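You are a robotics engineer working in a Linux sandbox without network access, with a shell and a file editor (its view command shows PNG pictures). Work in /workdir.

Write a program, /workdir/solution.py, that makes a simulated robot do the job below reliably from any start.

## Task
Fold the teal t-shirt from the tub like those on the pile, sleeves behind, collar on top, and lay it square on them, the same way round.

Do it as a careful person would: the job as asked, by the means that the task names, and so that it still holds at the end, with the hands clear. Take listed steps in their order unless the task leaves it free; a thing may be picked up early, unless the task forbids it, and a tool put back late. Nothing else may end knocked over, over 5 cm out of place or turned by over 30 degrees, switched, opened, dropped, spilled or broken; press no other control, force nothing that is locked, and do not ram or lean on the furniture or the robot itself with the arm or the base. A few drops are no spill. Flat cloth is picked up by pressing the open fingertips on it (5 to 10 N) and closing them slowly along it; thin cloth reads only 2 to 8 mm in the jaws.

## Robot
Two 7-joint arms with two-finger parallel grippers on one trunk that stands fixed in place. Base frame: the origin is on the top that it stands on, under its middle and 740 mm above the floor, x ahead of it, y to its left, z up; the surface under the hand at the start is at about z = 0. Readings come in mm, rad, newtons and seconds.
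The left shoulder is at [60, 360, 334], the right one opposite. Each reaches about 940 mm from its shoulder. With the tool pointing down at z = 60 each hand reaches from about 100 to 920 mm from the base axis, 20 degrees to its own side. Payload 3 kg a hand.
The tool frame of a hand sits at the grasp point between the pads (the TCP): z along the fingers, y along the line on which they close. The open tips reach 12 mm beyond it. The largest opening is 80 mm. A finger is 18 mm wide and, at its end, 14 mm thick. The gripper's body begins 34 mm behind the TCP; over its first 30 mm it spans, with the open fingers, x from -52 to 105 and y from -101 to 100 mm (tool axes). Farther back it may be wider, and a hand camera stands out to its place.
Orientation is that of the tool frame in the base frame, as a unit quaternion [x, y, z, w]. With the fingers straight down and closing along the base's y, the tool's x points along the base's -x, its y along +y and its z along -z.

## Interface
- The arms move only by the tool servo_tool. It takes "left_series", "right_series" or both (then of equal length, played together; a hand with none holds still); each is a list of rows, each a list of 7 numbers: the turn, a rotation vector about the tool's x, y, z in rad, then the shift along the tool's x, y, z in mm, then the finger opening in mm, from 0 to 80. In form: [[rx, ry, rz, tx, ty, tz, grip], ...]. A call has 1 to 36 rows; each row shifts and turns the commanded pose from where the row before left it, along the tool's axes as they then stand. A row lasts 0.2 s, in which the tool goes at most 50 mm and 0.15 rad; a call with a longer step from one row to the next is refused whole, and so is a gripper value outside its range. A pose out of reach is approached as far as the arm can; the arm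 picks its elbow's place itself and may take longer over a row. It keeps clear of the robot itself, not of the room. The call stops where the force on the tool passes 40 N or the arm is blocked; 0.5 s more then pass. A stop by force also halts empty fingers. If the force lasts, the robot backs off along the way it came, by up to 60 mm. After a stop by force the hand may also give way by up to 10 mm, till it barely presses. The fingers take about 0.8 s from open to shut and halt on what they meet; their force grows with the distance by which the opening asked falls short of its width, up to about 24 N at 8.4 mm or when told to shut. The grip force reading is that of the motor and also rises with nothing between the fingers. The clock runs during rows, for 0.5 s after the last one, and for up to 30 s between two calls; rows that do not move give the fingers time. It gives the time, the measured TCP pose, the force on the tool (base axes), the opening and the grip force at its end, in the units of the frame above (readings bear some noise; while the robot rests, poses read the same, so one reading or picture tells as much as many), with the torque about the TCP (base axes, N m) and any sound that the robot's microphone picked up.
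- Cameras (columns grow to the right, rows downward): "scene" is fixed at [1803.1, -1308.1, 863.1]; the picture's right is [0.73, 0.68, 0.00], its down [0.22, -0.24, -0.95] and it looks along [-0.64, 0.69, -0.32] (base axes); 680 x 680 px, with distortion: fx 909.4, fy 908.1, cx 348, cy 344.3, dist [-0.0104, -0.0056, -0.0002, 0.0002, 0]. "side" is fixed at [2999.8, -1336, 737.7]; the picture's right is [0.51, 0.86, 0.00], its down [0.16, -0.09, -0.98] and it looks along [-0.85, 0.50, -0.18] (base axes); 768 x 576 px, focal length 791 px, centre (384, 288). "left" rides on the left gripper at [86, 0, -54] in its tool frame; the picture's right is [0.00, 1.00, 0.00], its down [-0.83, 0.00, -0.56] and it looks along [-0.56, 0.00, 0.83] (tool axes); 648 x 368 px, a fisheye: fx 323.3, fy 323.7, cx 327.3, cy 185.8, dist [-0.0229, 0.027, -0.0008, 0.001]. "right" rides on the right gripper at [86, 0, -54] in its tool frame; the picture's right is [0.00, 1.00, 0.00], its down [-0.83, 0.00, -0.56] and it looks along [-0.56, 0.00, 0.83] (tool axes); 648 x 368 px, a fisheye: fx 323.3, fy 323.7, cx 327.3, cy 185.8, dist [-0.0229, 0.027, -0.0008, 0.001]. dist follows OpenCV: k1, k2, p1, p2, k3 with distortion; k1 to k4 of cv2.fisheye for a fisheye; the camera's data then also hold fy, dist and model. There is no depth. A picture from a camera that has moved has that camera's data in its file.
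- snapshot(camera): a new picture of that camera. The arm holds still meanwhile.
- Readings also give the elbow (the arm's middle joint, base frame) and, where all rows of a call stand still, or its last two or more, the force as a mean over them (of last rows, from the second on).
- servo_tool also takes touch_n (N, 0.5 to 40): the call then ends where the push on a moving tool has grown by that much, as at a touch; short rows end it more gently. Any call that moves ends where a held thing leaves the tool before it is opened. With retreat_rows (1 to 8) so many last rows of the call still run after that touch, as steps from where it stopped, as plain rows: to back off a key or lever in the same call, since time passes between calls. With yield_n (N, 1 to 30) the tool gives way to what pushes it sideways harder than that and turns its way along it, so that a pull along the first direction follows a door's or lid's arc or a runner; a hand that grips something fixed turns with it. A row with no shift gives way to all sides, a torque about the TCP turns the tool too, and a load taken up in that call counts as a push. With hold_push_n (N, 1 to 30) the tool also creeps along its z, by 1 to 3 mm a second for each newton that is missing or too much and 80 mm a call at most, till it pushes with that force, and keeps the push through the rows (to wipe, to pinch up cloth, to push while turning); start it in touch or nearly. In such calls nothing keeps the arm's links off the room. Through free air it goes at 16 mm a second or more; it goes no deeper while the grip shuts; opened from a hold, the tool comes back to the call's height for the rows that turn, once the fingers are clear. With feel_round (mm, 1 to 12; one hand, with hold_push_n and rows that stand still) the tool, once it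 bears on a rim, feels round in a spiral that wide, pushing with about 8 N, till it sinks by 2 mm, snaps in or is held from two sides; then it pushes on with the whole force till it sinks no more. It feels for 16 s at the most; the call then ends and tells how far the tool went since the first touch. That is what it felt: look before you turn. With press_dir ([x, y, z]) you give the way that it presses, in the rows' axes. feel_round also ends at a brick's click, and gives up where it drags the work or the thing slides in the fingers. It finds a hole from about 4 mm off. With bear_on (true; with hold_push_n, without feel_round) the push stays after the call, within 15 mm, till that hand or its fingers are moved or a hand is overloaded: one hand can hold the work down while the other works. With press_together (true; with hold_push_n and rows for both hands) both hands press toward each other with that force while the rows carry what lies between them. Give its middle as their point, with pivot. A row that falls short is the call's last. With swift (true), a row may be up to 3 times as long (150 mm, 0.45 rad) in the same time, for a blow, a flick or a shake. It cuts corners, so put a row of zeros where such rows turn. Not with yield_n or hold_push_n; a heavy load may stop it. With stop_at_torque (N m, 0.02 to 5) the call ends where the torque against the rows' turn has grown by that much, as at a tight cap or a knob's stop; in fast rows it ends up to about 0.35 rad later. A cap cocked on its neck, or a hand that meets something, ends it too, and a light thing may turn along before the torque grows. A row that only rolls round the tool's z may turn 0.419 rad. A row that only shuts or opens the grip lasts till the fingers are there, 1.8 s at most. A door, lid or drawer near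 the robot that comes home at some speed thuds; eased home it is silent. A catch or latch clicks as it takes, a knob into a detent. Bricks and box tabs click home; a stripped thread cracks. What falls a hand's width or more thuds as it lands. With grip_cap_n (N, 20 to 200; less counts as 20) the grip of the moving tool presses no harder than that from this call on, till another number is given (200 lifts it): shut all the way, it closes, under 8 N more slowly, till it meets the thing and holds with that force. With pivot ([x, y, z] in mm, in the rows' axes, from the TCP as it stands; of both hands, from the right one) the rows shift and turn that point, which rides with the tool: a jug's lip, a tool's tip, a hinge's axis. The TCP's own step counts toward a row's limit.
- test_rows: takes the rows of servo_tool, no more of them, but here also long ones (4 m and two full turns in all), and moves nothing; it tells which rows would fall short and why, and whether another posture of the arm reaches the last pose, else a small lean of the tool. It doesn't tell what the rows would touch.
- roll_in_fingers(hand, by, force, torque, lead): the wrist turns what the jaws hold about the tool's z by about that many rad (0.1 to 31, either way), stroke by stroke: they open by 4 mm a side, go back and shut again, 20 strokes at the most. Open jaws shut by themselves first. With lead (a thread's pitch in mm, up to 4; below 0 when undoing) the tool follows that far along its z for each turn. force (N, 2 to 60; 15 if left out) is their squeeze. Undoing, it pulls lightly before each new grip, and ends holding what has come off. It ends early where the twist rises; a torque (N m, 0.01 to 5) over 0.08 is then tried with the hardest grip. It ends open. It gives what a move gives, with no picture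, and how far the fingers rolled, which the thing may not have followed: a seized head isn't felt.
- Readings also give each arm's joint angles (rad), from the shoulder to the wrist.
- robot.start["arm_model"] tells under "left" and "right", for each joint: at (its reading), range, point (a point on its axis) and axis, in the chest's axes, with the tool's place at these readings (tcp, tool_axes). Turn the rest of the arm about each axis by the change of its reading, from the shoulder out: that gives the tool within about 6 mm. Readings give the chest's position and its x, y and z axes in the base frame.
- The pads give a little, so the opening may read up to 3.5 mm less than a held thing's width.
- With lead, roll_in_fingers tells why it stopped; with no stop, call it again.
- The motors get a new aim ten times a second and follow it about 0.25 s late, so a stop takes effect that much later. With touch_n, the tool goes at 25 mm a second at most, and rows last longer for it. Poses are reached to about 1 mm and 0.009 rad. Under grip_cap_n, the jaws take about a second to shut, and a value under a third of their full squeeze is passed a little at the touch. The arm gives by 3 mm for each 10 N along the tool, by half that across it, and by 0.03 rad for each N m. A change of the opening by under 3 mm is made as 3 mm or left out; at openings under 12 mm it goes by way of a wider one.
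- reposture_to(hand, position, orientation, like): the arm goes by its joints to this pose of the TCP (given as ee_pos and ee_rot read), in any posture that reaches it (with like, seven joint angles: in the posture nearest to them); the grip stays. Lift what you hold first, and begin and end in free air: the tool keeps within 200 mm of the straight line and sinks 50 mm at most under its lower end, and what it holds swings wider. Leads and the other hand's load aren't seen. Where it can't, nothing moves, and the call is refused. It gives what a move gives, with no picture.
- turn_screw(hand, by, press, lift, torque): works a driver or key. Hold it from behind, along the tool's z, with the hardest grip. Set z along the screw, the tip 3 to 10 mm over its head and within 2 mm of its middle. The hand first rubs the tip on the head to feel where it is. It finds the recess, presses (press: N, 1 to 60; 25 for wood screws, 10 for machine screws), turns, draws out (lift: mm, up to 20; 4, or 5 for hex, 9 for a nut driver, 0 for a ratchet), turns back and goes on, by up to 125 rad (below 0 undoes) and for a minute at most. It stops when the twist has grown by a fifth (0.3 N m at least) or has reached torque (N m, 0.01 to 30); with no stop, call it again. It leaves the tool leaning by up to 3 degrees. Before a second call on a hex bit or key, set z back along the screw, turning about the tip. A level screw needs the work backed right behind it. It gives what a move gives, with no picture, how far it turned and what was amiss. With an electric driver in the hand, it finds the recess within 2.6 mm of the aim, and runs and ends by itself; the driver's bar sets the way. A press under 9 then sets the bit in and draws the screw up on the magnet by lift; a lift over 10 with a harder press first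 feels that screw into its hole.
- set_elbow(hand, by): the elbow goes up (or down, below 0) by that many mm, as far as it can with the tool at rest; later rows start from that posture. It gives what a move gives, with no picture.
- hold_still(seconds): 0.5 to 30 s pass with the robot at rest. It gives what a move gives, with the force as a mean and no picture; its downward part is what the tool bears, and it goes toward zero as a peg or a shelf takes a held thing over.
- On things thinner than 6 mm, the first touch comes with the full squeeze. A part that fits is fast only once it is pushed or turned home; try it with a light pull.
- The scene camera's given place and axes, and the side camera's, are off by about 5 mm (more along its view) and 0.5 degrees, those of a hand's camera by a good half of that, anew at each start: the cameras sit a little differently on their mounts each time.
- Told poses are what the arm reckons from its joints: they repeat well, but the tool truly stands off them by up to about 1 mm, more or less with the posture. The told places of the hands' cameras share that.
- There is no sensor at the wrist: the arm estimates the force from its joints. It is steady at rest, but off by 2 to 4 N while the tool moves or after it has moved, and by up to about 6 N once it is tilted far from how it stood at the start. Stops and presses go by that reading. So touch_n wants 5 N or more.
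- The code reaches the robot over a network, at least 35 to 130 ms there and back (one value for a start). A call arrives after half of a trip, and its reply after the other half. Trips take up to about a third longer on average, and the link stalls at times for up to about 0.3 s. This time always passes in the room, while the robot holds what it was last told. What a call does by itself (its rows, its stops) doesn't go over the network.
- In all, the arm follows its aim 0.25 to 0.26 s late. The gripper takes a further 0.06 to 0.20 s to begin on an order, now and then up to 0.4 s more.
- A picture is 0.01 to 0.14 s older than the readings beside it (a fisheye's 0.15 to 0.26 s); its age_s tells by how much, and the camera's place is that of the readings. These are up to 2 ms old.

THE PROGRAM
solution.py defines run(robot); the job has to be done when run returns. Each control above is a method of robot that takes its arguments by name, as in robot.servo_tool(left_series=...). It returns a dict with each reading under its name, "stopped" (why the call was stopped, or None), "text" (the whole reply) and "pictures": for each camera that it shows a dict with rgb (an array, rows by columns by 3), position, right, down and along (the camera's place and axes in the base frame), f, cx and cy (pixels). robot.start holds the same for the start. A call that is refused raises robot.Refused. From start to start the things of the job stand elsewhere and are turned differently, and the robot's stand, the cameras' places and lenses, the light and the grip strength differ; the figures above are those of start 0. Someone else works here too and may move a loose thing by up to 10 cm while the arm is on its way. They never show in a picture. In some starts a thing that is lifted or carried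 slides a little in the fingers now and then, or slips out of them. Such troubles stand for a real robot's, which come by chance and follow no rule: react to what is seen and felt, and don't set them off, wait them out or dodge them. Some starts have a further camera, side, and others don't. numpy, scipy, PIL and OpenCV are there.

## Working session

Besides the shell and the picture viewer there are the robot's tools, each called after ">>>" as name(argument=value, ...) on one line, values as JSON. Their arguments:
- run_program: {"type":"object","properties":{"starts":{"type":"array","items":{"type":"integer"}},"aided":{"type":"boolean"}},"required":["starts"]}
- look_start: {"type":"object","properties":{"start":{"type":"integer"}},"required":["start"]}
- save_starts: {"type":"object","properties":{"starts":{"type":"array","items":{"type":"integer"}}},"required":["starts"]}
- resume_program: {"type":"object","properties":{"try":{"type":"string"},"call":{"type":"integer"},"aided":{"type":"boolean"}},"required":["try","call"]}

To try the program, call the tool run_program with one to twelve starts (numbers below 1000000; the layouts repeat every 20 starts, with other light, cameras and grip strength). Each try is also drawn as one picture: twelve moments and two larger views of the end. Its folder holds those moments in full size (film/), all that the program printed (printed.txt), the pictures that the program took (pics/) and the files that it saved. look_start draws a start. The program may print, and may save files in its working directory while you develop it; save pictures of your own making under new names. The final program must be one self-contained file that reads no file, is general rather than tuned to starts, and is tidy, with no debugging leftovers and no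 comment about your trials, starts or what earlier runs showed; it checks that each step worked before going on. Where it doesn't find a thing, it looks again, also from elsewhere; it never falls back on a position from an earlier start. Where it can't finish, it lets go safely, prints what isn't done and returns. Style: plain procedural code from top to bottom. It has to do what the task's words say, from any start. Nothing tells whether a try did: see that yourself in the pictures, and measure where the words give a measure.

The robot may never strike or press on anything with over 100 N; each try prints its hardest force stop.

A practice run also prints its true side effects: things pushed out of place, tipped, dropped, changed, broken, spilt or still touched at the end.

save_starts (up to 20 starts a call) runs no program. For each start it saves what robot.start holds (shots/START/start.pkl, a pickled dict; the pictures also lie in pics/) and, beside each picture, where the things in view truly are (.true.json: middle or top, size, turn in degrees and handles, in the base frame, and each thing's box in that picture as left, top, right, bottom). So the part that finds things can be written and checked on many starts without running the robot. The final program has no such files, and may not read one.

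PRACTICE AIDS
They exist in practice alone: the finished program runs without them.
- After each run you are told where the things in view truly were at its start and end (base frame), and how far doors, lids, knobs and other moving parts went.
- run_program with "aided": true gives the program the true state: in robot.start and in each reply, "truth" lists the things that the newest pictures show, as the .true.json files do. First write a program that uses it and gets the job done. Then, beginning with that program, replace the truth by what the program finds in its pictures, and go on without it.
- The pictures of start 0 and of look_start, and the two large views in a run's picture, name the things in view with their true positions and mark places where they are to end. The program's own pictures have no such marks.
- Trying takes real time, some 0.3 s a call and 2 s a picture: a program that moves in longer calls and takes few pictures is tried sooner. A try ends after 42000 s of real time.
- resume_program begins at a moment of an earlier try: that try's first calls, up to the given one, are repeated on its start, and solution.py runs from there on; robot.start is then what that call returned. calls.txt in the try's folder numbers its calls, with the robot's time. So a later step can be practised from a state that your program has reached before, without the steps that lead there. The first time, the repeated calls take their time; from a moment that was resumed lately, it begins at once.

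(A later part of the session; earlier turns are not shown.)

```bash
cd /workdir && ls && ls dev runs && wc -l dev/*.py && cat dev/mk.sh && cat dev/e9.py
```

```text
dev
pics
runs
shots
solution.py
start0
dev:
base.py
chain.py
dbg.py
e1.py
e2.py
e3.py
e4.py
e5.py
e6.py
e7.py
e8.py
e9.py
grips.py
lib.py
lib_v1.py
lock
mk.sh
mock.py
mont.py
see.py
show.py
tools.py

runs:
002_start0
003_start0
004_start1
004_start11
004_start13
004_start15
005_start1
005_start10
005_start13
005_start15
005_start18
005_start21
005_start30
005_start33
005_start35
005_start38
005_start7
005_start9
006_start0
007_start0
007_start1
007_start10
007_start12
007_start13
007_start14
007_start15
007_start18
007_start20
007_start6
007_start7
007_start9
008_start0
008_start1
008_start10
008_start12
008_start13
008_start14
008_start15
008_start18
008_start20
008_start6
008_start7
008_start9
009_start21
009_start27
009_start29
009_start30
009_start33
009_start35
009_start38
009_start40
009_start41
009_start47
009_start49
009_start50
010_start18
011_start18
012_start53
012_start55
012_start58
012_start60
012_start61
012_start67
012_start69
012_start70
012_start73
012_start75
012_start78
012_start80
   148 dev/base.py
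    44 dev/chain.py
    43 dev/dbg.py
    17 dev/e1.py
    23 dev/e2.py
    16 dev/e3.py
   106 dev/e4.py
    28 dev/e5.py
   113 dev/e6.py
   231 dev/e7.py
   318 dev/e8.py
   412 dev/e9.py
    12 dev/grips.py
   239 dev/lib.py
   228 dev/lib_v1.py
    86 dev/mock.py
    13 dev/mont.py
    44 dev/see.py
    20 dev/show.py
    28 dev/tools.py
  2169 total
#!/bin/bash
# mk.sh eN [mock starts]
cd /workdir; e=$1; shift
cat dev/lib.py dev/see.py dev/dbg.py dev/$e.py > solution.py
rm -rf dev/lock; mkdir -m 777 dev/lock
[ $# -gt 0 ] && python3 dev/mock.py "$@" 2>&1 | tail -40
rm -rf dev/lock; mkdir -m 777 dev/lock


HALF_OUTLINE = [(0, 162), (262, 164), (250, 205), (330, 238), (385, 150), (412, 70), (430, 46), (419, 25), (417, 0)]
OUTLINE = np.array(HALF_OUTLINE + [(u, -v) for u, v in HALF_OUTLINE[-2::-1]], float)
FLING = [(150, 440), (209, 454), (241, 439), (96, 435), (30, 404), (111, 464), (247, 414), (300, 410), (244, 402), (169, 278), (108, 144), (54, 95), (0, 45)]
FOLDED_HEIGHT, TUB_HEIGHT, OPENING = 21, 72, 40
V = {}


def local(points, frame):
    origin, a = frame
    return np.stack([(points - origin) @ a, (points - origin) @ -across(a)], -1)


def world(u, v, frame):
    origin, a = frame
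    return origin + u * a - v * across(a)


def line_heading(left, right):
    return (heading(np.asarray(left[:2]) - right[:2]) + 90) % 360 - 90


def pair(centre, z, half, phi=90, step=47):
    return {h: ([*(np.asarray(centre) + SIDE[h] * half * direction(phi)), z], phi - 90 - 90 * SIDE[h]) for h in HANDS} | {"step": step}


def held():
    """Centre, half span and heading of the line from the right hand to the left."""
    left, right = (S[h][0][:2] for h in HANDS)
    return (left + right) / 2, np.linalg.norm(left - right) / 2, line_heading(left, right)


def rise():
    legs = [{h: ([*S[h][0][:2], max(S[h][0][2], 130)],) for h in HANDS}] if min(S[h][0][2] for h in HANDS) < 125 else []
    centre, half, phi = held()
    if abs(phi - 90) > 45:
        legs += [pair(centre, 260, 230, 45 + phi / 2), pair([430, centre[1] / 2], 330, 280)]
    return legs


def look_from(eye, hand="right", park=True):
    other = HANDS[hand == "left"]
    leg = {hand: (*camera_pose(hand, eye), 80)}
    go(*(rise() + [leg | {other: ([380, 480 * SIDE[other], 420], -90 * SIDE[other], 80)}] if park else [leg]))
    return snapshot(hand)


def shirt_in(pic, z=4.0):
    view, valid = top_view(pic, z)
    low, high, _ = S["boxes"]["pile"]
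    cloth = teal(view) & valid
    shirts = blobs(cloth & ~((GRID > low - 22) & (GRID < high + 8)).all(-1) & (GRID[..., 0] < S["edge"] + 40), 12000)
    if not shirts:
        raise Trouble("the shirt isn't in view")
    S["print"] = (shirts[0] & ~cloth).sum() * RES ** 2
    return shirts[0]


def look(height=700, z=4.0):
    return shirt_in(look_from([S["centre"][0], min(S["centre"][1], 100), height]), z)


def print_of(pic, z, pile):
    view = top_view(pic, z)[0].astype(float)
    mark = ndimage.binary_erosion(hull_of(pile), iterations=8) & (view[..., 0] > 1.6 * view[..., 1])
    return GRID[mark].mean(0) if mark.any() else GRID[pile].mean(0)


def pile_in(pic, z):
    view, valid = top_view(pic, z)
    return min(blobs(teal(view) & valid, 15000), key=lambda patch: np.linalg.norm(GRID[patch].mean(0) - S["pile"][0]))


def measure_pile(top):
    pic = look_from([*(S["pile"][0] + [20, 0]), 560])
    patch = pile_in(pic, top - 8)
    centre, size, angle = cv2.minAreaRect(GRID[patch].astype(np.float32))
    a = max((direction(angle + k) for k in (0, 90, 180, 270)), key=lambda d: d @ (print_of(pic, top, patch) - centre))
    S["pile"] = (np.array(centre), a)
    S["size"] = np.ptp(local(GRID[patch], S["pile"]), axis=0) + 1
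    S["boxes"]["pile"] = (*bounds(patch), top)
    say("pile", S["pile"][0], round(heading(a), 1), S["size"])
    return pic


def survey():
    for eye in ([480, 90, 700], [430, 180, 700], [530, -120, 700]):
        pic = look_from(eye)
        things = find_things(pic)
        if things:
            break
    else:
        raise Trouble("the shirt, the tub, the mat and the pile weren't all found")
    S["edge"], tub, pile, _ = things
    low, high = bounds(tub)
    S["boxes"]["tub"] = (low - [0, 10], high, TUB_HEIGHT)
    S["pile"] = (GRID[hull_of(pile)].mean(0), None)
    above = measure_pile(2 * FOLDED_HEIGHT)
    gaps = [print_of(pic, z, pile_in(pic, z)) - print_of(above, z, pile_in(above, z)) for z in (20.0, 60.0)]
    top = 20 + 40 * gaps[0][1] / (gaps[0][1] - gaps[1][1] + 1e-6)
    say("top", round(top, 1), "edge", S["edge"], "tub", low, high)
    S["centre"] = np.array([S["edge"] - 190, (low[1] + S["boxes"]["pile"][1][1]) / 2])
    return shirt_in(pic)


def clearance(points):
    """How far the points are inside the free part of the table (mm)."""
    gaps = [S["edge"] + 20 - points[..., 0]] + [np.linalg.norm(points - post, axis=-1) - radius for post, radius in POSTS]
    gaps += [np.maximum(low - points, points - high).max(-1) for low, high, _ in S["boxes"].values()]
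    return np.min(gaps, 0)


def place(poses, footprint, ahead):
    """Where a lay should end and which way it should run, given the hands' poses and the cloth's outline from that end."""
    ends = GRID[(abs(GRID[..., 1] - S["centre"][1]) < 130) & (GRID[..., 0] < S["edge"] + 20) & (GRID % 10 == 0).all(-1)]
    rim = np.concatenate([np.linspace(a, b, int(np.linalg.norm(b - a) / 50) + 1, endpoint=False) for a, b in zip(footprint, np.roll(footprint, -1, 0))])
    best = (np.inf,)
    for turn in range(-30, 31, 5):
        way, left = direction(ahead + turn), direction(90 + turn)
        cost = 0.02 * turn ** 2 + 0.04 * np.maximum(35 - clearance(ends[:, None] - rim[:, :1] * way + rim[:, 1:] * left).min(1), 0) ** 2
        for hand, short, aside, z in poses:
            at = ends - short * way + aside * left
            span = np.hypot(np.linalg.norm(at - SHOULDER[hand][:2], axis=1) - 88, z - 127)
            cost += 0.003 * (np.maximum(290 - span, 0) ** 2 + np.maximum(span - 660, 0) ** 2)
            cost += 0.005 * np.maximum(250 - np.linalg.norm(at - SHOULDER[HANDS[hand == "left"]][:2], axis=1), 0) ** 2
        cost += 0.0005 * (ends[:, 0] - S["edge"]) ** 2 * (ahead == 0)
        best = min(best, (cost.min(), tuple(ends[cost.argmin()]), turn))
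    say("place", round(best[0]), np.array(best[1]), best[2])
    return np.array(best[1]), direction(ahead + best[2]), 90 + best[2]


def spot(mask, wish, closing):
    """The place nearest to the wished one at which both open fingers rest on the cloth, and how far off it is."""
    depth = cv2.distanceTransform(mask.astype(np.uint8), cv2.DIST_L2, 5) * RES
    points = GRID[mask]
    points = points[np.argsort(np.linalg.norm(points - wish, axis=1))[:1500]]
    under = [ndimage.map_coordinates(depth, ((points + way * closing * (OPENING / 2 + 1) - GRID[0, 0]) / RES).T, order=1) for way in (1, -1)]
    cost = np.linalg.norm(points - wish, axis=1) + 4 * np.maximum(6 - np.minimum(*under), 0)
    return points[cost.argmin()], cost.min()


def holding(*hands):
    return all(S["reply"][h + "_grip_width"] > 1 for h in hands or HANDS)


def pinch(spots, *approach, opening=OPENING, floor=0):
    idle = {h: S[h] for h in HANDS if h not in spots}
    rots, cost = lean({h: ([*xy, floor + 15], yaw) for h, (xy, yaw) in spots.items()} | idle, level=True)
    say("pinch", round(cost), *[x for h, (xy, yaw) in spots.items() for x in (h, np.array(xy), round(yaw), "lean", round(np.degrees(np.arccos(min(1, -rots[h].apply(UP)[2])))))])
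    go(*approach, {h: ([*xy, floor + 120], yaw, opening) for h, (xy, yaw) in spots.items()}, {h: ([*xy, floor + 46], rots[h]) for h, (xy, yaw) in spots.items()},
       {h: ([*xy, floor + 18], rots[h]) for h, (xy, yaw) in spots.items()} | {"rows": 2})
    send({h: [(*S[h], grip) for grip in [opening] * 4 + [0]] for h in spots}, hold_push_n=7, grip_cap_n=20)
    if not holding(*spots):
        go({h: (None, None, opening) for h in spots})
        go({h: (S[h][0] + [0, 0, 115],) for h in spots})
        return False
    return True


def pinch_pair(left, right, **options):
    phi, centre, half = line_heading(left, right), (left + right) / 2, np.linalg.norm(left - right) / 2
    approach = [pair(centre, 260, 230, 45 + phi / 2)] if abs(phi - 90) > 45 else [pair(centre, 280, max(half, 140), phi)]
    return pinch({"left": (left, phi - 180), "right": (right, phi)}, *approach, **options)


def tip_grasp(hand, mask, tip):
    """The cost, place and yaw of the best pinch at a tip."""
    idle = {h: S[h] for h in HANDS if h != hand}
    choices = []
    for yaw in range(-70 * SIDE[hand] - 160, -70 * SIDE[hand] + 161, 20):
        xy, off = spot(mask, tip, direction(yaw + 90))
        if wrist_turn(hand, xy, yaw) < 145:
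            choices.append((off + 0.03 * abs(yaw + 90 * SIDE[hand]) + lean({hand: ([*xy, 15], yaw)} | idle, level=True)[1], tuple(xy), yaw))
    return min(choices)


def follow(end, way, path, half, phi, step=35):
    """Legs for both hands along (distance short of the end, height) points."""
    return [pair(end - way * short, z, half, phi, step) for short, z in path]


def carry(*legs, **options):
    if not go(*legs, **options) and S["reply"]["stopped"] and "touch_n" not in options:
        raise Trouble(S["reply"]["stopped"])
    if not holding():
        raise Trouble("the shirt slipped out of the fingers")


def stretch(centre, z, half, most, phi):
    carry({h: (S[h][0] + [0, 0, 60],) for h in HANDS}, pair(centre, z, half, phi))
    carry(pair(centre, z, most, phi, step=5), touch_n=5)
    say("half", round(held()[1]))
    return held()[1] - 4


def let_go(way, opening=26):
    go({h: (None, None, opening) for h in HANDS})
    go({h: (S[h][0] + [*(way * 10), 30], S[h][1]) for h in HANDS}, {h: (S[h][0] + [*(way * 10), 110],) for h in HANDS})


def take_by_cuffs(mask):
    axis = long_axis(mask)
    near, far = extreme(mask, -direction(axis - 5)), extreme(mask, direction(axis - 38))
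    aside = np.minimum(near + min(np.linalg.norm(far - near), 240) * direction(-15), [S["edge"] - 10, np.inf])
    for _ in range(5):
        hand, (cost, *grasp) = "right", tip_grasp("right", mask, far)
        say("far", far, round(cost))
        if cost > 55:
            go({"right": ([430, -250, 400], 90)})
            hand, (cost, *grasp) = "left", tip_grasp("left", mask, far)
        if pinch({hand: grasp}):
            go({hand: (S[hand][0] + [0, 0, 45],)}, {hand: ([*aside, 80], 120 if hand == "right" else None)})
            if hand == "right":
                break
            go({hand: ([*(aside - [0, 15]), 28],)})
            go({hand: (None, None, 44)})
            far = aside - [0, 15]
        mask = look()
        far = extreme(mask & (np.linalg.norm(GRID - far, axis=-1) < 60), far - GRID[mask].mean(0))
    else:
        raise Trouble("the far sleeve couldn't be pinched")
    for _ in range(3):
        mask = shirt_in(look_from([near[0] + 20, near[1] + 60, 600], "left", park=False))
        tip = extreme(mask, -direction(axis - 25))
        say("near", near, tip)
        if pinch({"left": tip_grasp("left", mask, tip)[1:]}):
            return
    raise Trouble("the near sleeve couldn't be pinched")


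def lay_by_cuffs():
    poses = [(h, short, aside * SIDE[h], z) for h in HANDS for short, aside, z in ((320, 200, 330), (0, 200, 65), (220, 125, 15))]
    end, way, phi = place(poses, np.array([(-20, 215), (130, 190), (270, 150), (270, -150), (130, -190), (-20, -215)]), V["cuff"])
    half = stretch(end - 200 * way, 390, 160, 235, phi)
    carry(*follow(end, way, [(200 + swing, 390) for swing in (80, 80, -50, -80, -80, 50, 80, 80, -50, -80, -80)], half, phi, 140), swift=True)
    carry(*follow(end, way, [(320, 330), (60, 85), (0, 65)], half, phi, 40))
    go({h: (None, None, 44) for h in HANDS})
    return -way


def take_by_hem(mask, outward):
    for _ in range(3):
        reach = GRID @ outward
        tail = mask & (reach > reach[mask].max() - 130)
        left = across(outward) * np.sign(outward[0])
        corners = [extreme(tail, outward + 0.7 * SIDE[h] * left) for h in HANDS]
        line = unit(corners[0] - corners[1])
        inward = across(line) * np.sign(outward[0])
        if V["hem"]:
            points = [spot(mask, corner - 10 * SIDE[h] * line, inward)[0] for h, corner in zip(HANDS, corners)]
        else:
            points = [corner - 14 * SIDE[h] * line + 12 * inward for h, corner in zip(HANDS, corners)]
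        if pinch_pair(*points):
            return
        mask = look()
    raise Trouble("the hem couldn't be pinched")


def fling():
    poses = [(h, short, 145 * SIDE[h], z) for h in HANDS for short, z in ((300, 410), (30, 404), (0, 45))]
    poses += [(h, short, 85 * SIDE[h] * side, 15) for h in HANDS for short, side in ((0, 1), (365, -1))]
    end, way, phi = place(poses, OUTLINE - [20, 0], 0)
    half = stretch(end - 150 * way, 450, 110, 170, phi)
    carry(*follow(end, way, FLING[1:], half, phi, 149), swift=True)
    go({h: (None, None, 44) for h in HANDS})
    return way


def fit_shirt(mask, toward):
    small = cv2.copyMakeBorder(mask[::2, ::2].astype(np.float32) * 2 - 1, 85, 85, 85, 85, cv2.BORDER_CONSTANT, value=-1)
    best = (-np.inf,)
    for angle in toward + np.arange(-24, 25, 2):
        a = direction(angle)
        shape = np.array([world(u - 215, v, (np.zeros(2), a)) for u, v in OUTLINE]) / (2 * RES) + 85
        stamp = cv2.fillPoly(np.zeros((171, 171), np.float32), [np.round(shape[:, ::-1] * 8).astype(np.int32)], 1, shift=3)
        _, score, _, (j, i) = cv2.minMaxLoc(cv2.matchTemplate(small, stamp, cv2.TM_CCORR))
        best = max(best, (score / stamp.sum(), tuple(GRID[2 * i, 2 * j] - 215 * a), tuple(a)))
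    frame = (np.array(best[1]), np.array(best[2]))
    q = local(GRID[mask], frame)
    vs = np.arange(-120, 121, 4)
    top = np.array([q[abs(q[:, 1] - v) < 2.5, 0].max(initial=0) for v in vs])
    shifts = np.arange(-30, 31, 2)
    us, ws = np.array(HALF_OUTLINE[:2:-1]).T
    misfit = [np.polyfit(vs, top - np.interp(abs(vs - d), ws, us), 1, full=True)[1][0] for d in shifts]
    shift = shifts[np.argmin(misfit)]
    neck = world(top[abs(vs - shift) < 60].max(), shift, frame)
    band = q[q[:, 0] < q[:, 0].min() + 90]
    hem = world(np.percentile(q[abs(q[:, 1]) < 100, 0], 0.5) - 2, band[:, 1].mean(), frame)
    say("fit", round(best[0], 3), "neck", neck, "hem", hem, "len", round(np.linalg.norm(neck - hem)), "misfit", round(np.sqrt(min(misfit) / len(vs)), 1), "print", S["print"])
    return (hem, unit(neck - hem)), np.linalg.norm(neck - hem), best[0]


def outer(q, u, side):
    return (q[abs(q[:, 0] - u) < 8, 1] * side).max(initial=0)


def fold_under(mask, frame, length, side):
    q = local(GRID[mask], frame)
    u_hem = q[abs(q[:, 1] - side * V["w_hem"]) < 24, 0].min()
    far, near = world(u_hem + 18, side * V["w_hem"], frame), world(length - 44, side * V["w_sh"], frame)
    out = -side * across(frame[1])
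    if not pinch_pair(*((far, near) if out[1] > 0 else (near, far))):
        raise Trouble("the fold line couldn't be pinched")
    centre, half, phi = held()
    high = 238 - V["w_sh"] + 38
    carry(*follow(centre, out, [(10, 35), (high - 22, high), (high - 16, high + 3)], half + 2, phi),
          pair(centre - out * (high - 16), high + 3, half + 2, phi) | {"rows": 2}, *follow(centre, out, [(high - 22, high - 26), (15, 36), (0, 30)], half + 2, phi, 25))
    let_go(out)


def strip_frame(mask, frame):
    q = local(GRID[mask], frame)
    us = np.arange(30, 370, 10)
    edges = np.array([[-outer(q, u, -1), outer(q, u, 1)] for u in us])
    k, c = np.polyfit(us, edges.mean(1), 1)
    say("widths", np.ptp(edges, axis=1)[::4].round(), "off", round(c), round(c + 430 * k))
    origin = world(0, c, frame)
    frame = (origin, unit(world(100, c + 100 * k, frame) - origin))
    return frame, local(GRID[mask], frame)


def take_across(frame, u, lane, **options):
    if not pinch_pair(*sorted((world(u, side * lane, frame) for side in (1, -1)), key=lambda p: -p[1]), **options):
        raise Trouble("the folded strip couldn't be pinched")
    return held()


def peek():
    S["robot"].snapshot(camera="scene")
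    log("snap")


def onto_pile(frame, q):
    (middle, way), top = S["pile"], S["boxes"]["pile"][2]
    hang = S["size"][0] - 15
    centre, half, phi = take_across(frame, q[:, 0].max() - hang - 10, V["lane"], opening=V["open"])
    half += 1
    lift = [pair(centre, top + hang + 35, half, phi, 47 if V["mode"] == "fast" else 30)]
    end = middle + way * (S["size"][0] / 2 - 17)
    phi_end = heading(way) + 90
    if V["mode"] == "table":
        carry(*follow(centre, -frame[1], [(10, 35), (hang - 12, hang + 6), (hang - 8, hang + 8), (hang - 12, hang - 8), (15, 40), (0, 34)], half, phi, 30))
        let_go(-frame[1], 32)
        S["stage"] = "pack"
        q = local(GRID[look(560, 15.0)], frame)
        u = np.mean([q[abs(q[:, 1] - side * 66) < 5, 0].max() for side in (1, -1)]) - 30
        centre, half, phi = take_across(frame, u, 66)
        hang, beyond = u - q[:, 0].min() - 10, q[:, 0].max() - u
        lift = follow(centre, frame[1], [(10, 40), (hang * 0.7, hang + 15), (hang * 0.7, top + hang + 35)], half, phi)
        way = -way
        end = middle + way * (S["size"][0] / 2 - beyond + 10)
    S["boxes"]["pile"] = (*S["boxes"]["pile"][:2], top + 10)
    for short in range(0, 160, 10):
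        last = pair(end - short * way, top + 36, half, phi_end)
        cost = lean({h: last[h] for h in HANDS})[1]
        if cost < 40 or V["mode"] == "table":
            break
    say("short", short, round(cost))
    end = end - short * way
    over = follow(end, way, [(hang + 20, top + hang + 35)], half, phi_end, 47)
    down = follow(end, way, [(15, top + 42), (0, top + 36)], half, phi_end, 40 if V["mode"] == "fast" else 25)
    if V["mode"] == "fast":
        carry(*lift, *over, over[0], *down)
    else:
        carry(*lift, *over)
        peek()
        carry(*down)
    let_go(way, 32)
    go(pair(middle + [-40, 100], 300, 140))
    if short:
        look_from([*(middle + [20, 0]), 460])
        if pinch({"right": (end - 12 * way, phi_end)}, floor=top + 2):
            go({"right": (S["right"][0] + [0, 0, 14],)}, {"right": (S["right"][0] + [*(way * short), 14],)}, step=20)
            go({"right": (None, None, 32)})
            go({"right": (S["right"][0] + [0, 0, 110],)})


def main(robot):
    S.update(robot=robot, grip=dict(left=80, right=80))
    note(robot.start)
    v = variant()
    V.update(zip(("w_hem", "w_sh", "lane", "mode", "open"), [
        (82, 84, 53, "slow", 44), (82, 84, 53, "fast", 44), (70, 80, 53, "slow", 44), (70, 80, 53, "fast", 44), (82, 84, 45, "fast", 44), (74, 77, 45, "slow", 44),
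        (74, 77, 53, "fast", 64), (82, 84, 53, "slow", 64), (78, 82, 53, "table", 44), (74, 77, 53, "table", 44), (62, 80, 53, "fast", 44), (74, 77, 60, "fast", 44)][v % 12]))
    V.update(cuff=0 if v % 3 == 2 else 180, hem=v % 4 != 1)
    print("VARIANT", v, *V.values())
    S["stage"] = "heap"
    mask = survey()
    take_by_cuffs(mask)
    outward = lay_by_cuffs()
    S["stage"] = "flat"
    mask = look()
    for _ in range(2):
        take_by_hem(mask, outward)
        outward = fling()
        mask = look()
        frame, length, score = fit_shirt(mask, heading(-outward))
        if score > 0.68 and length > 395:
            break
    for side in (1, -1):
        fold_under(mask, frame, length, side)
        if side < 0:
            S["stage"] = "strip"
            measure_pile(S["boxes"]["pile"][2])
        mask = look(560 if side < 0 else 700, 8.0)
    onto_pile(*strip_frame(mask, frame))
    middle = S["pile"][0]
    look_from([*(middle + [20, 0]), 460])
    r = pitched(90, -20)
    go({"right": (np.array([*middle, 50]) - 330 * r.apply([-0.56, 0, 0.83]) - r.apply(CAMERA_AT), r)})
    snapshot("right")
```

```bash
cd /workdir && cat dev/lib.py dev/dbg.py
```

```text
import numpy as np
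import cv2
from scipy import ndimage
from scipy.spatial.transform import Rotation as Rot

HANDS = ("left", "right")
SIDE = {"left": 1, "right": -1}
SHOULDER = {"left": np.array([60.0, 360, 334]), "right": np.array([60.0, -360, 334])}
POSTS = [(SHOULDER["left"][:2], 90), (SHOULDER["right"][:2], 90), (np.zeros(2), 65)]
DOWN = Rot.from_quat([0, 1, 0, 0])
UP = np.array([0.0, 0, 1])
CAMERA_AT = np.array([86.0, 0, -54])
CAMERA_TILT = 34.3
# Points on the gripper's body and camera, in tool axes.
BODY = np.array([[x, y, -34.0] for x in (-52, 0, 45) for y in (-100, -50, 0, 50, 100)]
                + [[x, y, z] for x, z in ((75, -34.0), (105, -34.0), (105, -64.0)) for y in (-30, 0, 30)])
BACK = np.array([[-52.0, y, z] for y in (-100, -50, 0, 50, 100) for z in (-34, -80, -125)])
UPPER_ARM, FOREARM, WRIST_NEAR, WRIST_FAR = 326.6, 392.8, 255, 692
BALL_RADII = np.array([85, 70, 70, 80, 72, 66, 72, 80, 80, 50, 50, 50.0])
RES = 2.0
GRID_X, GRID_Y = np.arange(80, 860, RES), np.arange(-760, 860, RES)
GRID = np.stack(np.meshgrid(GRID_X, GRID_Y, indexing="ij"), -1)

S = {"boxes": {}}


class Trouble(Exception):
    """A step did not work."""


# ---------------------------------------------------------------- geometry

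def unit(v):
    return np.asarray(v, float) / (np.linalg.norm(v, axis=-1, keepdims=True) + 1e-9)


def across(v):
    """The direction a quarter turn to the left of v."""
    return np.array([-v[1], v[0]])


def heading(v):
    return np.degrees(np.arctan2(v[1], v[0]))


def direction(angle):
    return np.array([np.cos(np.radians(angle)), np.sin(np.radians(angle))])


def upright(yaw):
    """Fingers down, closing along heading yaw + 90, with the camera at heading yaw + 180."""
    return Rot.from_euler("z", yaw, degrees=True) * DOWN


def pitched(yaw, pitch):
    """Upright, with the fingertips swung toward the camera's side."""
    return upright(yaw) * Rot.from_euler("y", pitch, degrees=True)


def arm_balls(hand, pos, rots):
    """Centres of the balls that enclose the arm for each orientation, and the distances from shoulder to wrist."""
    axis = rots.as_matrix().reshape(-1, 3, 3)[:, :, 2]
    shoulder, top = SHOULDER[hand], pos - 207 * axis
    inward = shoulder - top - ((shoulder - top) * axis).sum(1, keepdims=True) * axis
    wrist = top + 88 * unit(inward)
    span = np.linalg.norm(wrist - shoulder, axis=1, keepdims=True)
    ahead = (wrist - shoulder) / span
    foot = np.minimum((span ** 2 + UPPER_ARM ** 2 - FOREARM ** 2) / (2 * span), UPPER_ARM)
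    elbow = shoulder + foot * ahead + np.sqrt(np.maximum(UPPER_ARM ** 2 - foot ** 2, 0)) * unit(UP - ahead[:, 2:] * ahead)
    balls = [shoulder + (elbow - shoulder) * t for t in (0, 0.33, 0.67, 1)] + [elbow + (wrist - elbow) * t for t in (0.2, 0.4, 0.6, 0.8, 1)]
    return np.stack(balls + [top + d * axis for d in (-40, 20, 80)], 1), span[:, 0]


def strain(pos, rots, span):
    """How far each orientation is from being easy to reach and clear of the table and the things on it (mm)."""
    cost = np.maximum(WRIST_NEAR - span, 0) + np.maximum(span - WRIST_FAR, 0) * 2
    points = pos + np.einsum("nij,kj->nki", rots.as_matrix().reshape(-1, 3, 3), BODY)
    cost += 3 * np.maximum(16 - points[..., 2], 0).max(1)
    for low, high, top in S["boxes"].values():
        depth = np.minimum((points[..., :2] - low).min(-1), (high - points[..., :2]).min(-1))
        cost += 3 * np.maximum(np.minimum(depth + 15, top + 10 - points[..., 2]), 0).max(1)
    for post, radius in POSTS:
        cost += 3 * np.maximum(radius + 10 - np.linalg.norm(points[..., :2] - post, axis=-1), 0).max(1)
    return cost


def crowding(pos, rots, balls, other_pos, other_rots, other_balls):
    """How far one arm's candidate orientations are from being clear of the other arm (mm)."""
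    gaps = np.linalg.norm(balls[:, :, None] - other_balls[:, None], axis=-1) - BALL_RADII[:, None] - BALL_RADII
    depth = -gaps.min((1, 2))
    mine, other = rots.as_matrix().reshape(-1, 3, 3), other_rots.as_matrix().reshape(-1, 3, 3)
    for shift, a, b in ((pos - other_pos, mine, other), (other_pos - pos, other, mine)):
        points = (shift + BACK @ a.transpose(0, 2, 1)) @ b
        depth = np.maximum(depth, 2 * np.minimum(points - [-53, -102, -130], [105, 102, -32] - points).min(-1).max(1))
    return np.maximum(depth, 0)


def lean(places, level=False):
    """The least leaning orientations that suit {hand: (position, yaw or fixed orientation)}, and their strain.

    level keeps both fingertips equally high."""
    steps = np.arange(-48, 49, 4.0)
    pitch, roll = (a.ravel() for a in np.meshgrid(steps, [0.0] if level else steps[2:-2]))
    arms, costs = {}, {}
    for hand, (pos, aim) in places.items():
        pos, fixed = np.asarray(pos, float), isinstance(aim, Rot)
        rots = Rot.concatenate([aim]) if fixed else upright(aim) * Rot.from_rotvec(np.c_[roll, pitch, 0 * roll], degrees=True)
        balls, span = arm_balls(hand, pos, rots)
        arms[hand] = (pos, rots, balls)
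        costs[hand] = np.zeros(1) if fixed else 0.01 * (pitch ** 2 + roll ** 2) + strain(pos, rots, span)
    best, crowd = {hand: int(costs[hand].argmin()) for hand in places}, 0
    if len(places) == 2:
        for hand, other, weight in ((*HANDS, 0.15), (*HANDS[::-1], 1), (*HANDS, 1), (*HANDS[::-1], 1)):
            pos, rots, balls = arms[other]
            crowds = crowding(*arms[hand], pos, rots[best[other]], balls[best[other]][None])
            best[hand] = int((costs[hand] + weight * crowds).argmin())
            crowd = crowds[best[hand]]
            if not crowd and weight == 1:
                break
    return {hand: arms[hand][1][best[hand]] for hand in places}, crowd + sum(costs[hand][best[hand]] for hand in places)


def yaw_of(hand, rot):
    """The yaw of an orientation without its lean, within the half turn either side of the hand's usual one."""
    q = (rot * DOWN.inv()).as_quat()
    usual = -70 * SIDE[hand]
    return (np.degrees(2 * np.arctan2(q[2], q[3])) - usual + 180) % 360 - 180 + usual


def between(hand, first, last, count):
    """count + 1 orientations from first to last, turning the way round that the wrist allows."""
    yaws = [yaw_of(hand, rot) for rot in (first, last)]
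    tilts = [(rot * upright(yaw).inv()).as_rotvec() for rot, yaw in zip((first, last), yaws)]
    return Rot.from_rotvec(np.linspace(*tilts, count + 1)) * upright(np.linspace(*yaws, count + 1)[:, None])


def wrist_turn(hand, pos, yaw):
    """How far the wrist is turned from the middle of its range (degrees; the range is 164 either way)."""
    return abs(yaw - heading(np.asarray(pos[:2]) - SHOULDER[hand][:2]) + 45 * SIDE[hand])


# ---------------------------------------------------------------- moving

def note(reply):
    S["reply"] = reply
    for hand in HANDS:
        S[hand] = (np.array(reply[hand + "_ee_pos"], float), Rot.from_quat(reply[hand + "_ee_rot"]))
    return reply


def send(tracks, **options):
    """Plays lists of (position, orientation, opening); tells whether the hands got to their ends."""
    rows = {}
    for hand, track in tracks.items():
        pos, rot = S[hand]
        rows[hand] = []
        for to_pos, to_rot, grip in track:
            turn, shift = (rot.inv() * to_rot).as_rotvec(), rot.inv().apply(to_pos - pos)
            rows[hand].append([*map(float, turn), *map(float, shift), float(grip)])
            pos, rot = to_pos, to_rot
        S["grip"][hand] = track[-1][2]
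    for i in range(0, len(track), 36):
        reply = note(S["robot"].servo_tool(**{h + "_series": r[i:i + 36] for h, r in rows.items()}, **options))
        short = any("out of reach" in key for key in reply)
        log("move", len(track), options, "SHORT" if short else "", (reply["stopped"] or "")[11:70])
        if reply["stopped"] or short:
            return False
    return True


def go(*legs, step=47.0, turn=0.14, **options):
    """Each leg maps hands to (position, yaw or orientation, opening), None keeping a value; "step" limits a row's length."""
    hands = [h for h in HANDS if any(h in leg for leg in legs)]
    turn *= 3 if options.get("swift") else 1
    now = {h: (*S[h], S["grip"][h]) for h in HANDS}
    tracks = {h: [] for h in hands}
    for leg in legs:
        goal, count = {}, leg.get("rows", 1)
        for h in HANDS:
            pos, aim, grip = (*leg.get(h, ()), None, None, None)[:3]
            if aim is None:
                aim = now[h][1] if pos is None else yaw_of(h, now[h][1])
            goal[h] = [now[h][0] if pos is None else np.array(pos, float), aim, now[h][2] if grip is None else grip]
        for h, rot in lean({h: goal[h][:2] for h in HANDS})[0].items():
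            goal[h][1] = rot
        for h in hands:
            rots = between(h, now[h][1], goal[h][1], 12)
            count = max(count, np.linalg.norm(goal[h][0] - now[h][0]) / leg.get("step", step), 12 * (rots[:-1].inv() * rots[1:]).magnitude().max() / turn)
        count = int(np.ceil(count))
        for h in hands:
            rots = between(h, now[h][1], goal[h][1], count)
            tracks[h] += [(pos, rots[k], goal[h][2]) for k, pos in enumerate(np.linspace(now[h][0], goal[h][0], count + 1)) if k]
        now = goal
    return send(tracks, **options)


# ---------------------------------------------------------------- seeing

def project(pic, points):
    d = points - np.asarray(pic["position"], float)
    x, y, z = (d @ np.asarray(pic[k], float) for k in ("right", "down", "along"))
    k = pic["dist"]
    r = np.hypot(x, y) + 1e-9
    a = np.arctan2(r, z)
    s = a * (1 + k[0] * a ** 2 + k[1] * a ** 4 + k[2] * a ** 6 + k[3] * a ** 8) / r
    return np.stack([pic["cx"] + pic["f"] * x * s, pic["cy"] + pic["fy"] * y * s], -1).astype(np.float32)


def top_view(pic, z):
    """The picture as a map of the level z on GRID, and where the map is valid."""
    uv = project(pic, np.dstack([GRID, np.full(GRID.shape[:2], z)]))
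    clear = np.full(pic["rgb"].shape[:2], 255, np.uint8)
    clear[255:, :235] = clear[255:, 420:] = 0
    view = cv2.remap(pic["rgb"], uv[..., 0], uv[..., 1], cv2.INTER_LINEAR)
    return view, cv2.remap(clear, uv[..., 0], uv[..., 1], cv2.INTER_NEAREST) > 0


def teal(view):
    r, g, b = np.moveaxis(cv2.GaussianBlur(view.astype(np.float32), (0, 0), 0.8), -1, 0)
    return ((g - r) / (r + g + b + 15) > 0.05) & (b < 1.3 * g)


def blobs(mask, least=3000):
    """The mask's filled patches of at least that many mm², largest first."""
    mask = ndimage.binary_opening(ndimage.binary_fill_holes(ndimage.binary_closing(mask, iterations=2)))
    labels, count = ndimage.label(mask)
    areas = ndimage.sum_labels(mask, labels, range(1, count + 1)) * RES ** 2
    return [labels == i + 1 for i in np.argsort(-areas) if areas[i] > least]


def camera_pose(hand, eye):
    rot = pitched(180, CAMERA_TILT - 10)
    return np.asarray(eye, float) - rot.apply(CAMERA_AT), rot


def snapshot(hand):
    reply = S["robot"].snapshot(camera=hand)
    log_truth(reply)
    return reply["pictures"][hand]


import time, os
T0 = time.time()
LOG = open("log.txt", "w")


def log(*a):
    r = S["reply"]
    st = " | ".join("%s %d,%d,%d F%d,%d,%d w%.1f f%.0f q3=%.1f" % (h[0], *r[h + "_ee_pos"], *r[h + "_contact_force"], r[h + "_grip_width"], r[h + "_finger_force"], r[h + "_joint angles"][2]) for h in HANDS)
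    S["calls"] = S.get("calls", 0) + (a[0] in ("move", "snap"))
    print("#%d t=%.1f r=%d" % (S["calls"], r["time_s"], time.time() - T0), *a, "|", st, file=LOG, flush=True)


def say(*a):
    print("   ", *[np.round(x, 1).tolist() if isinstance(x, np.ndarray) else x for x in a], file=LOG, flush=True)


def log_truth(reply):
    log("snap")
    for t in reply.get("truth", []):
        if t["name"] == "teal t-shirt":
            S["truth"] = t
            say("truth", {k: t[k] for k in t if k not in ("name", "box", "corners")})


def variant():
    for i in range(100):
        try:
            os.mkdir("/workdir/dev/lock/%d" % i)
            return i
        except FileExistsError:
            pass


def run(robot):
    try:
        main(robot)
    except Exception:
        import traceback
        traceback.print_exc(file=LOG)
        LOG.flush()
        print("EXC", traceback.format_exc()[-250:])
```

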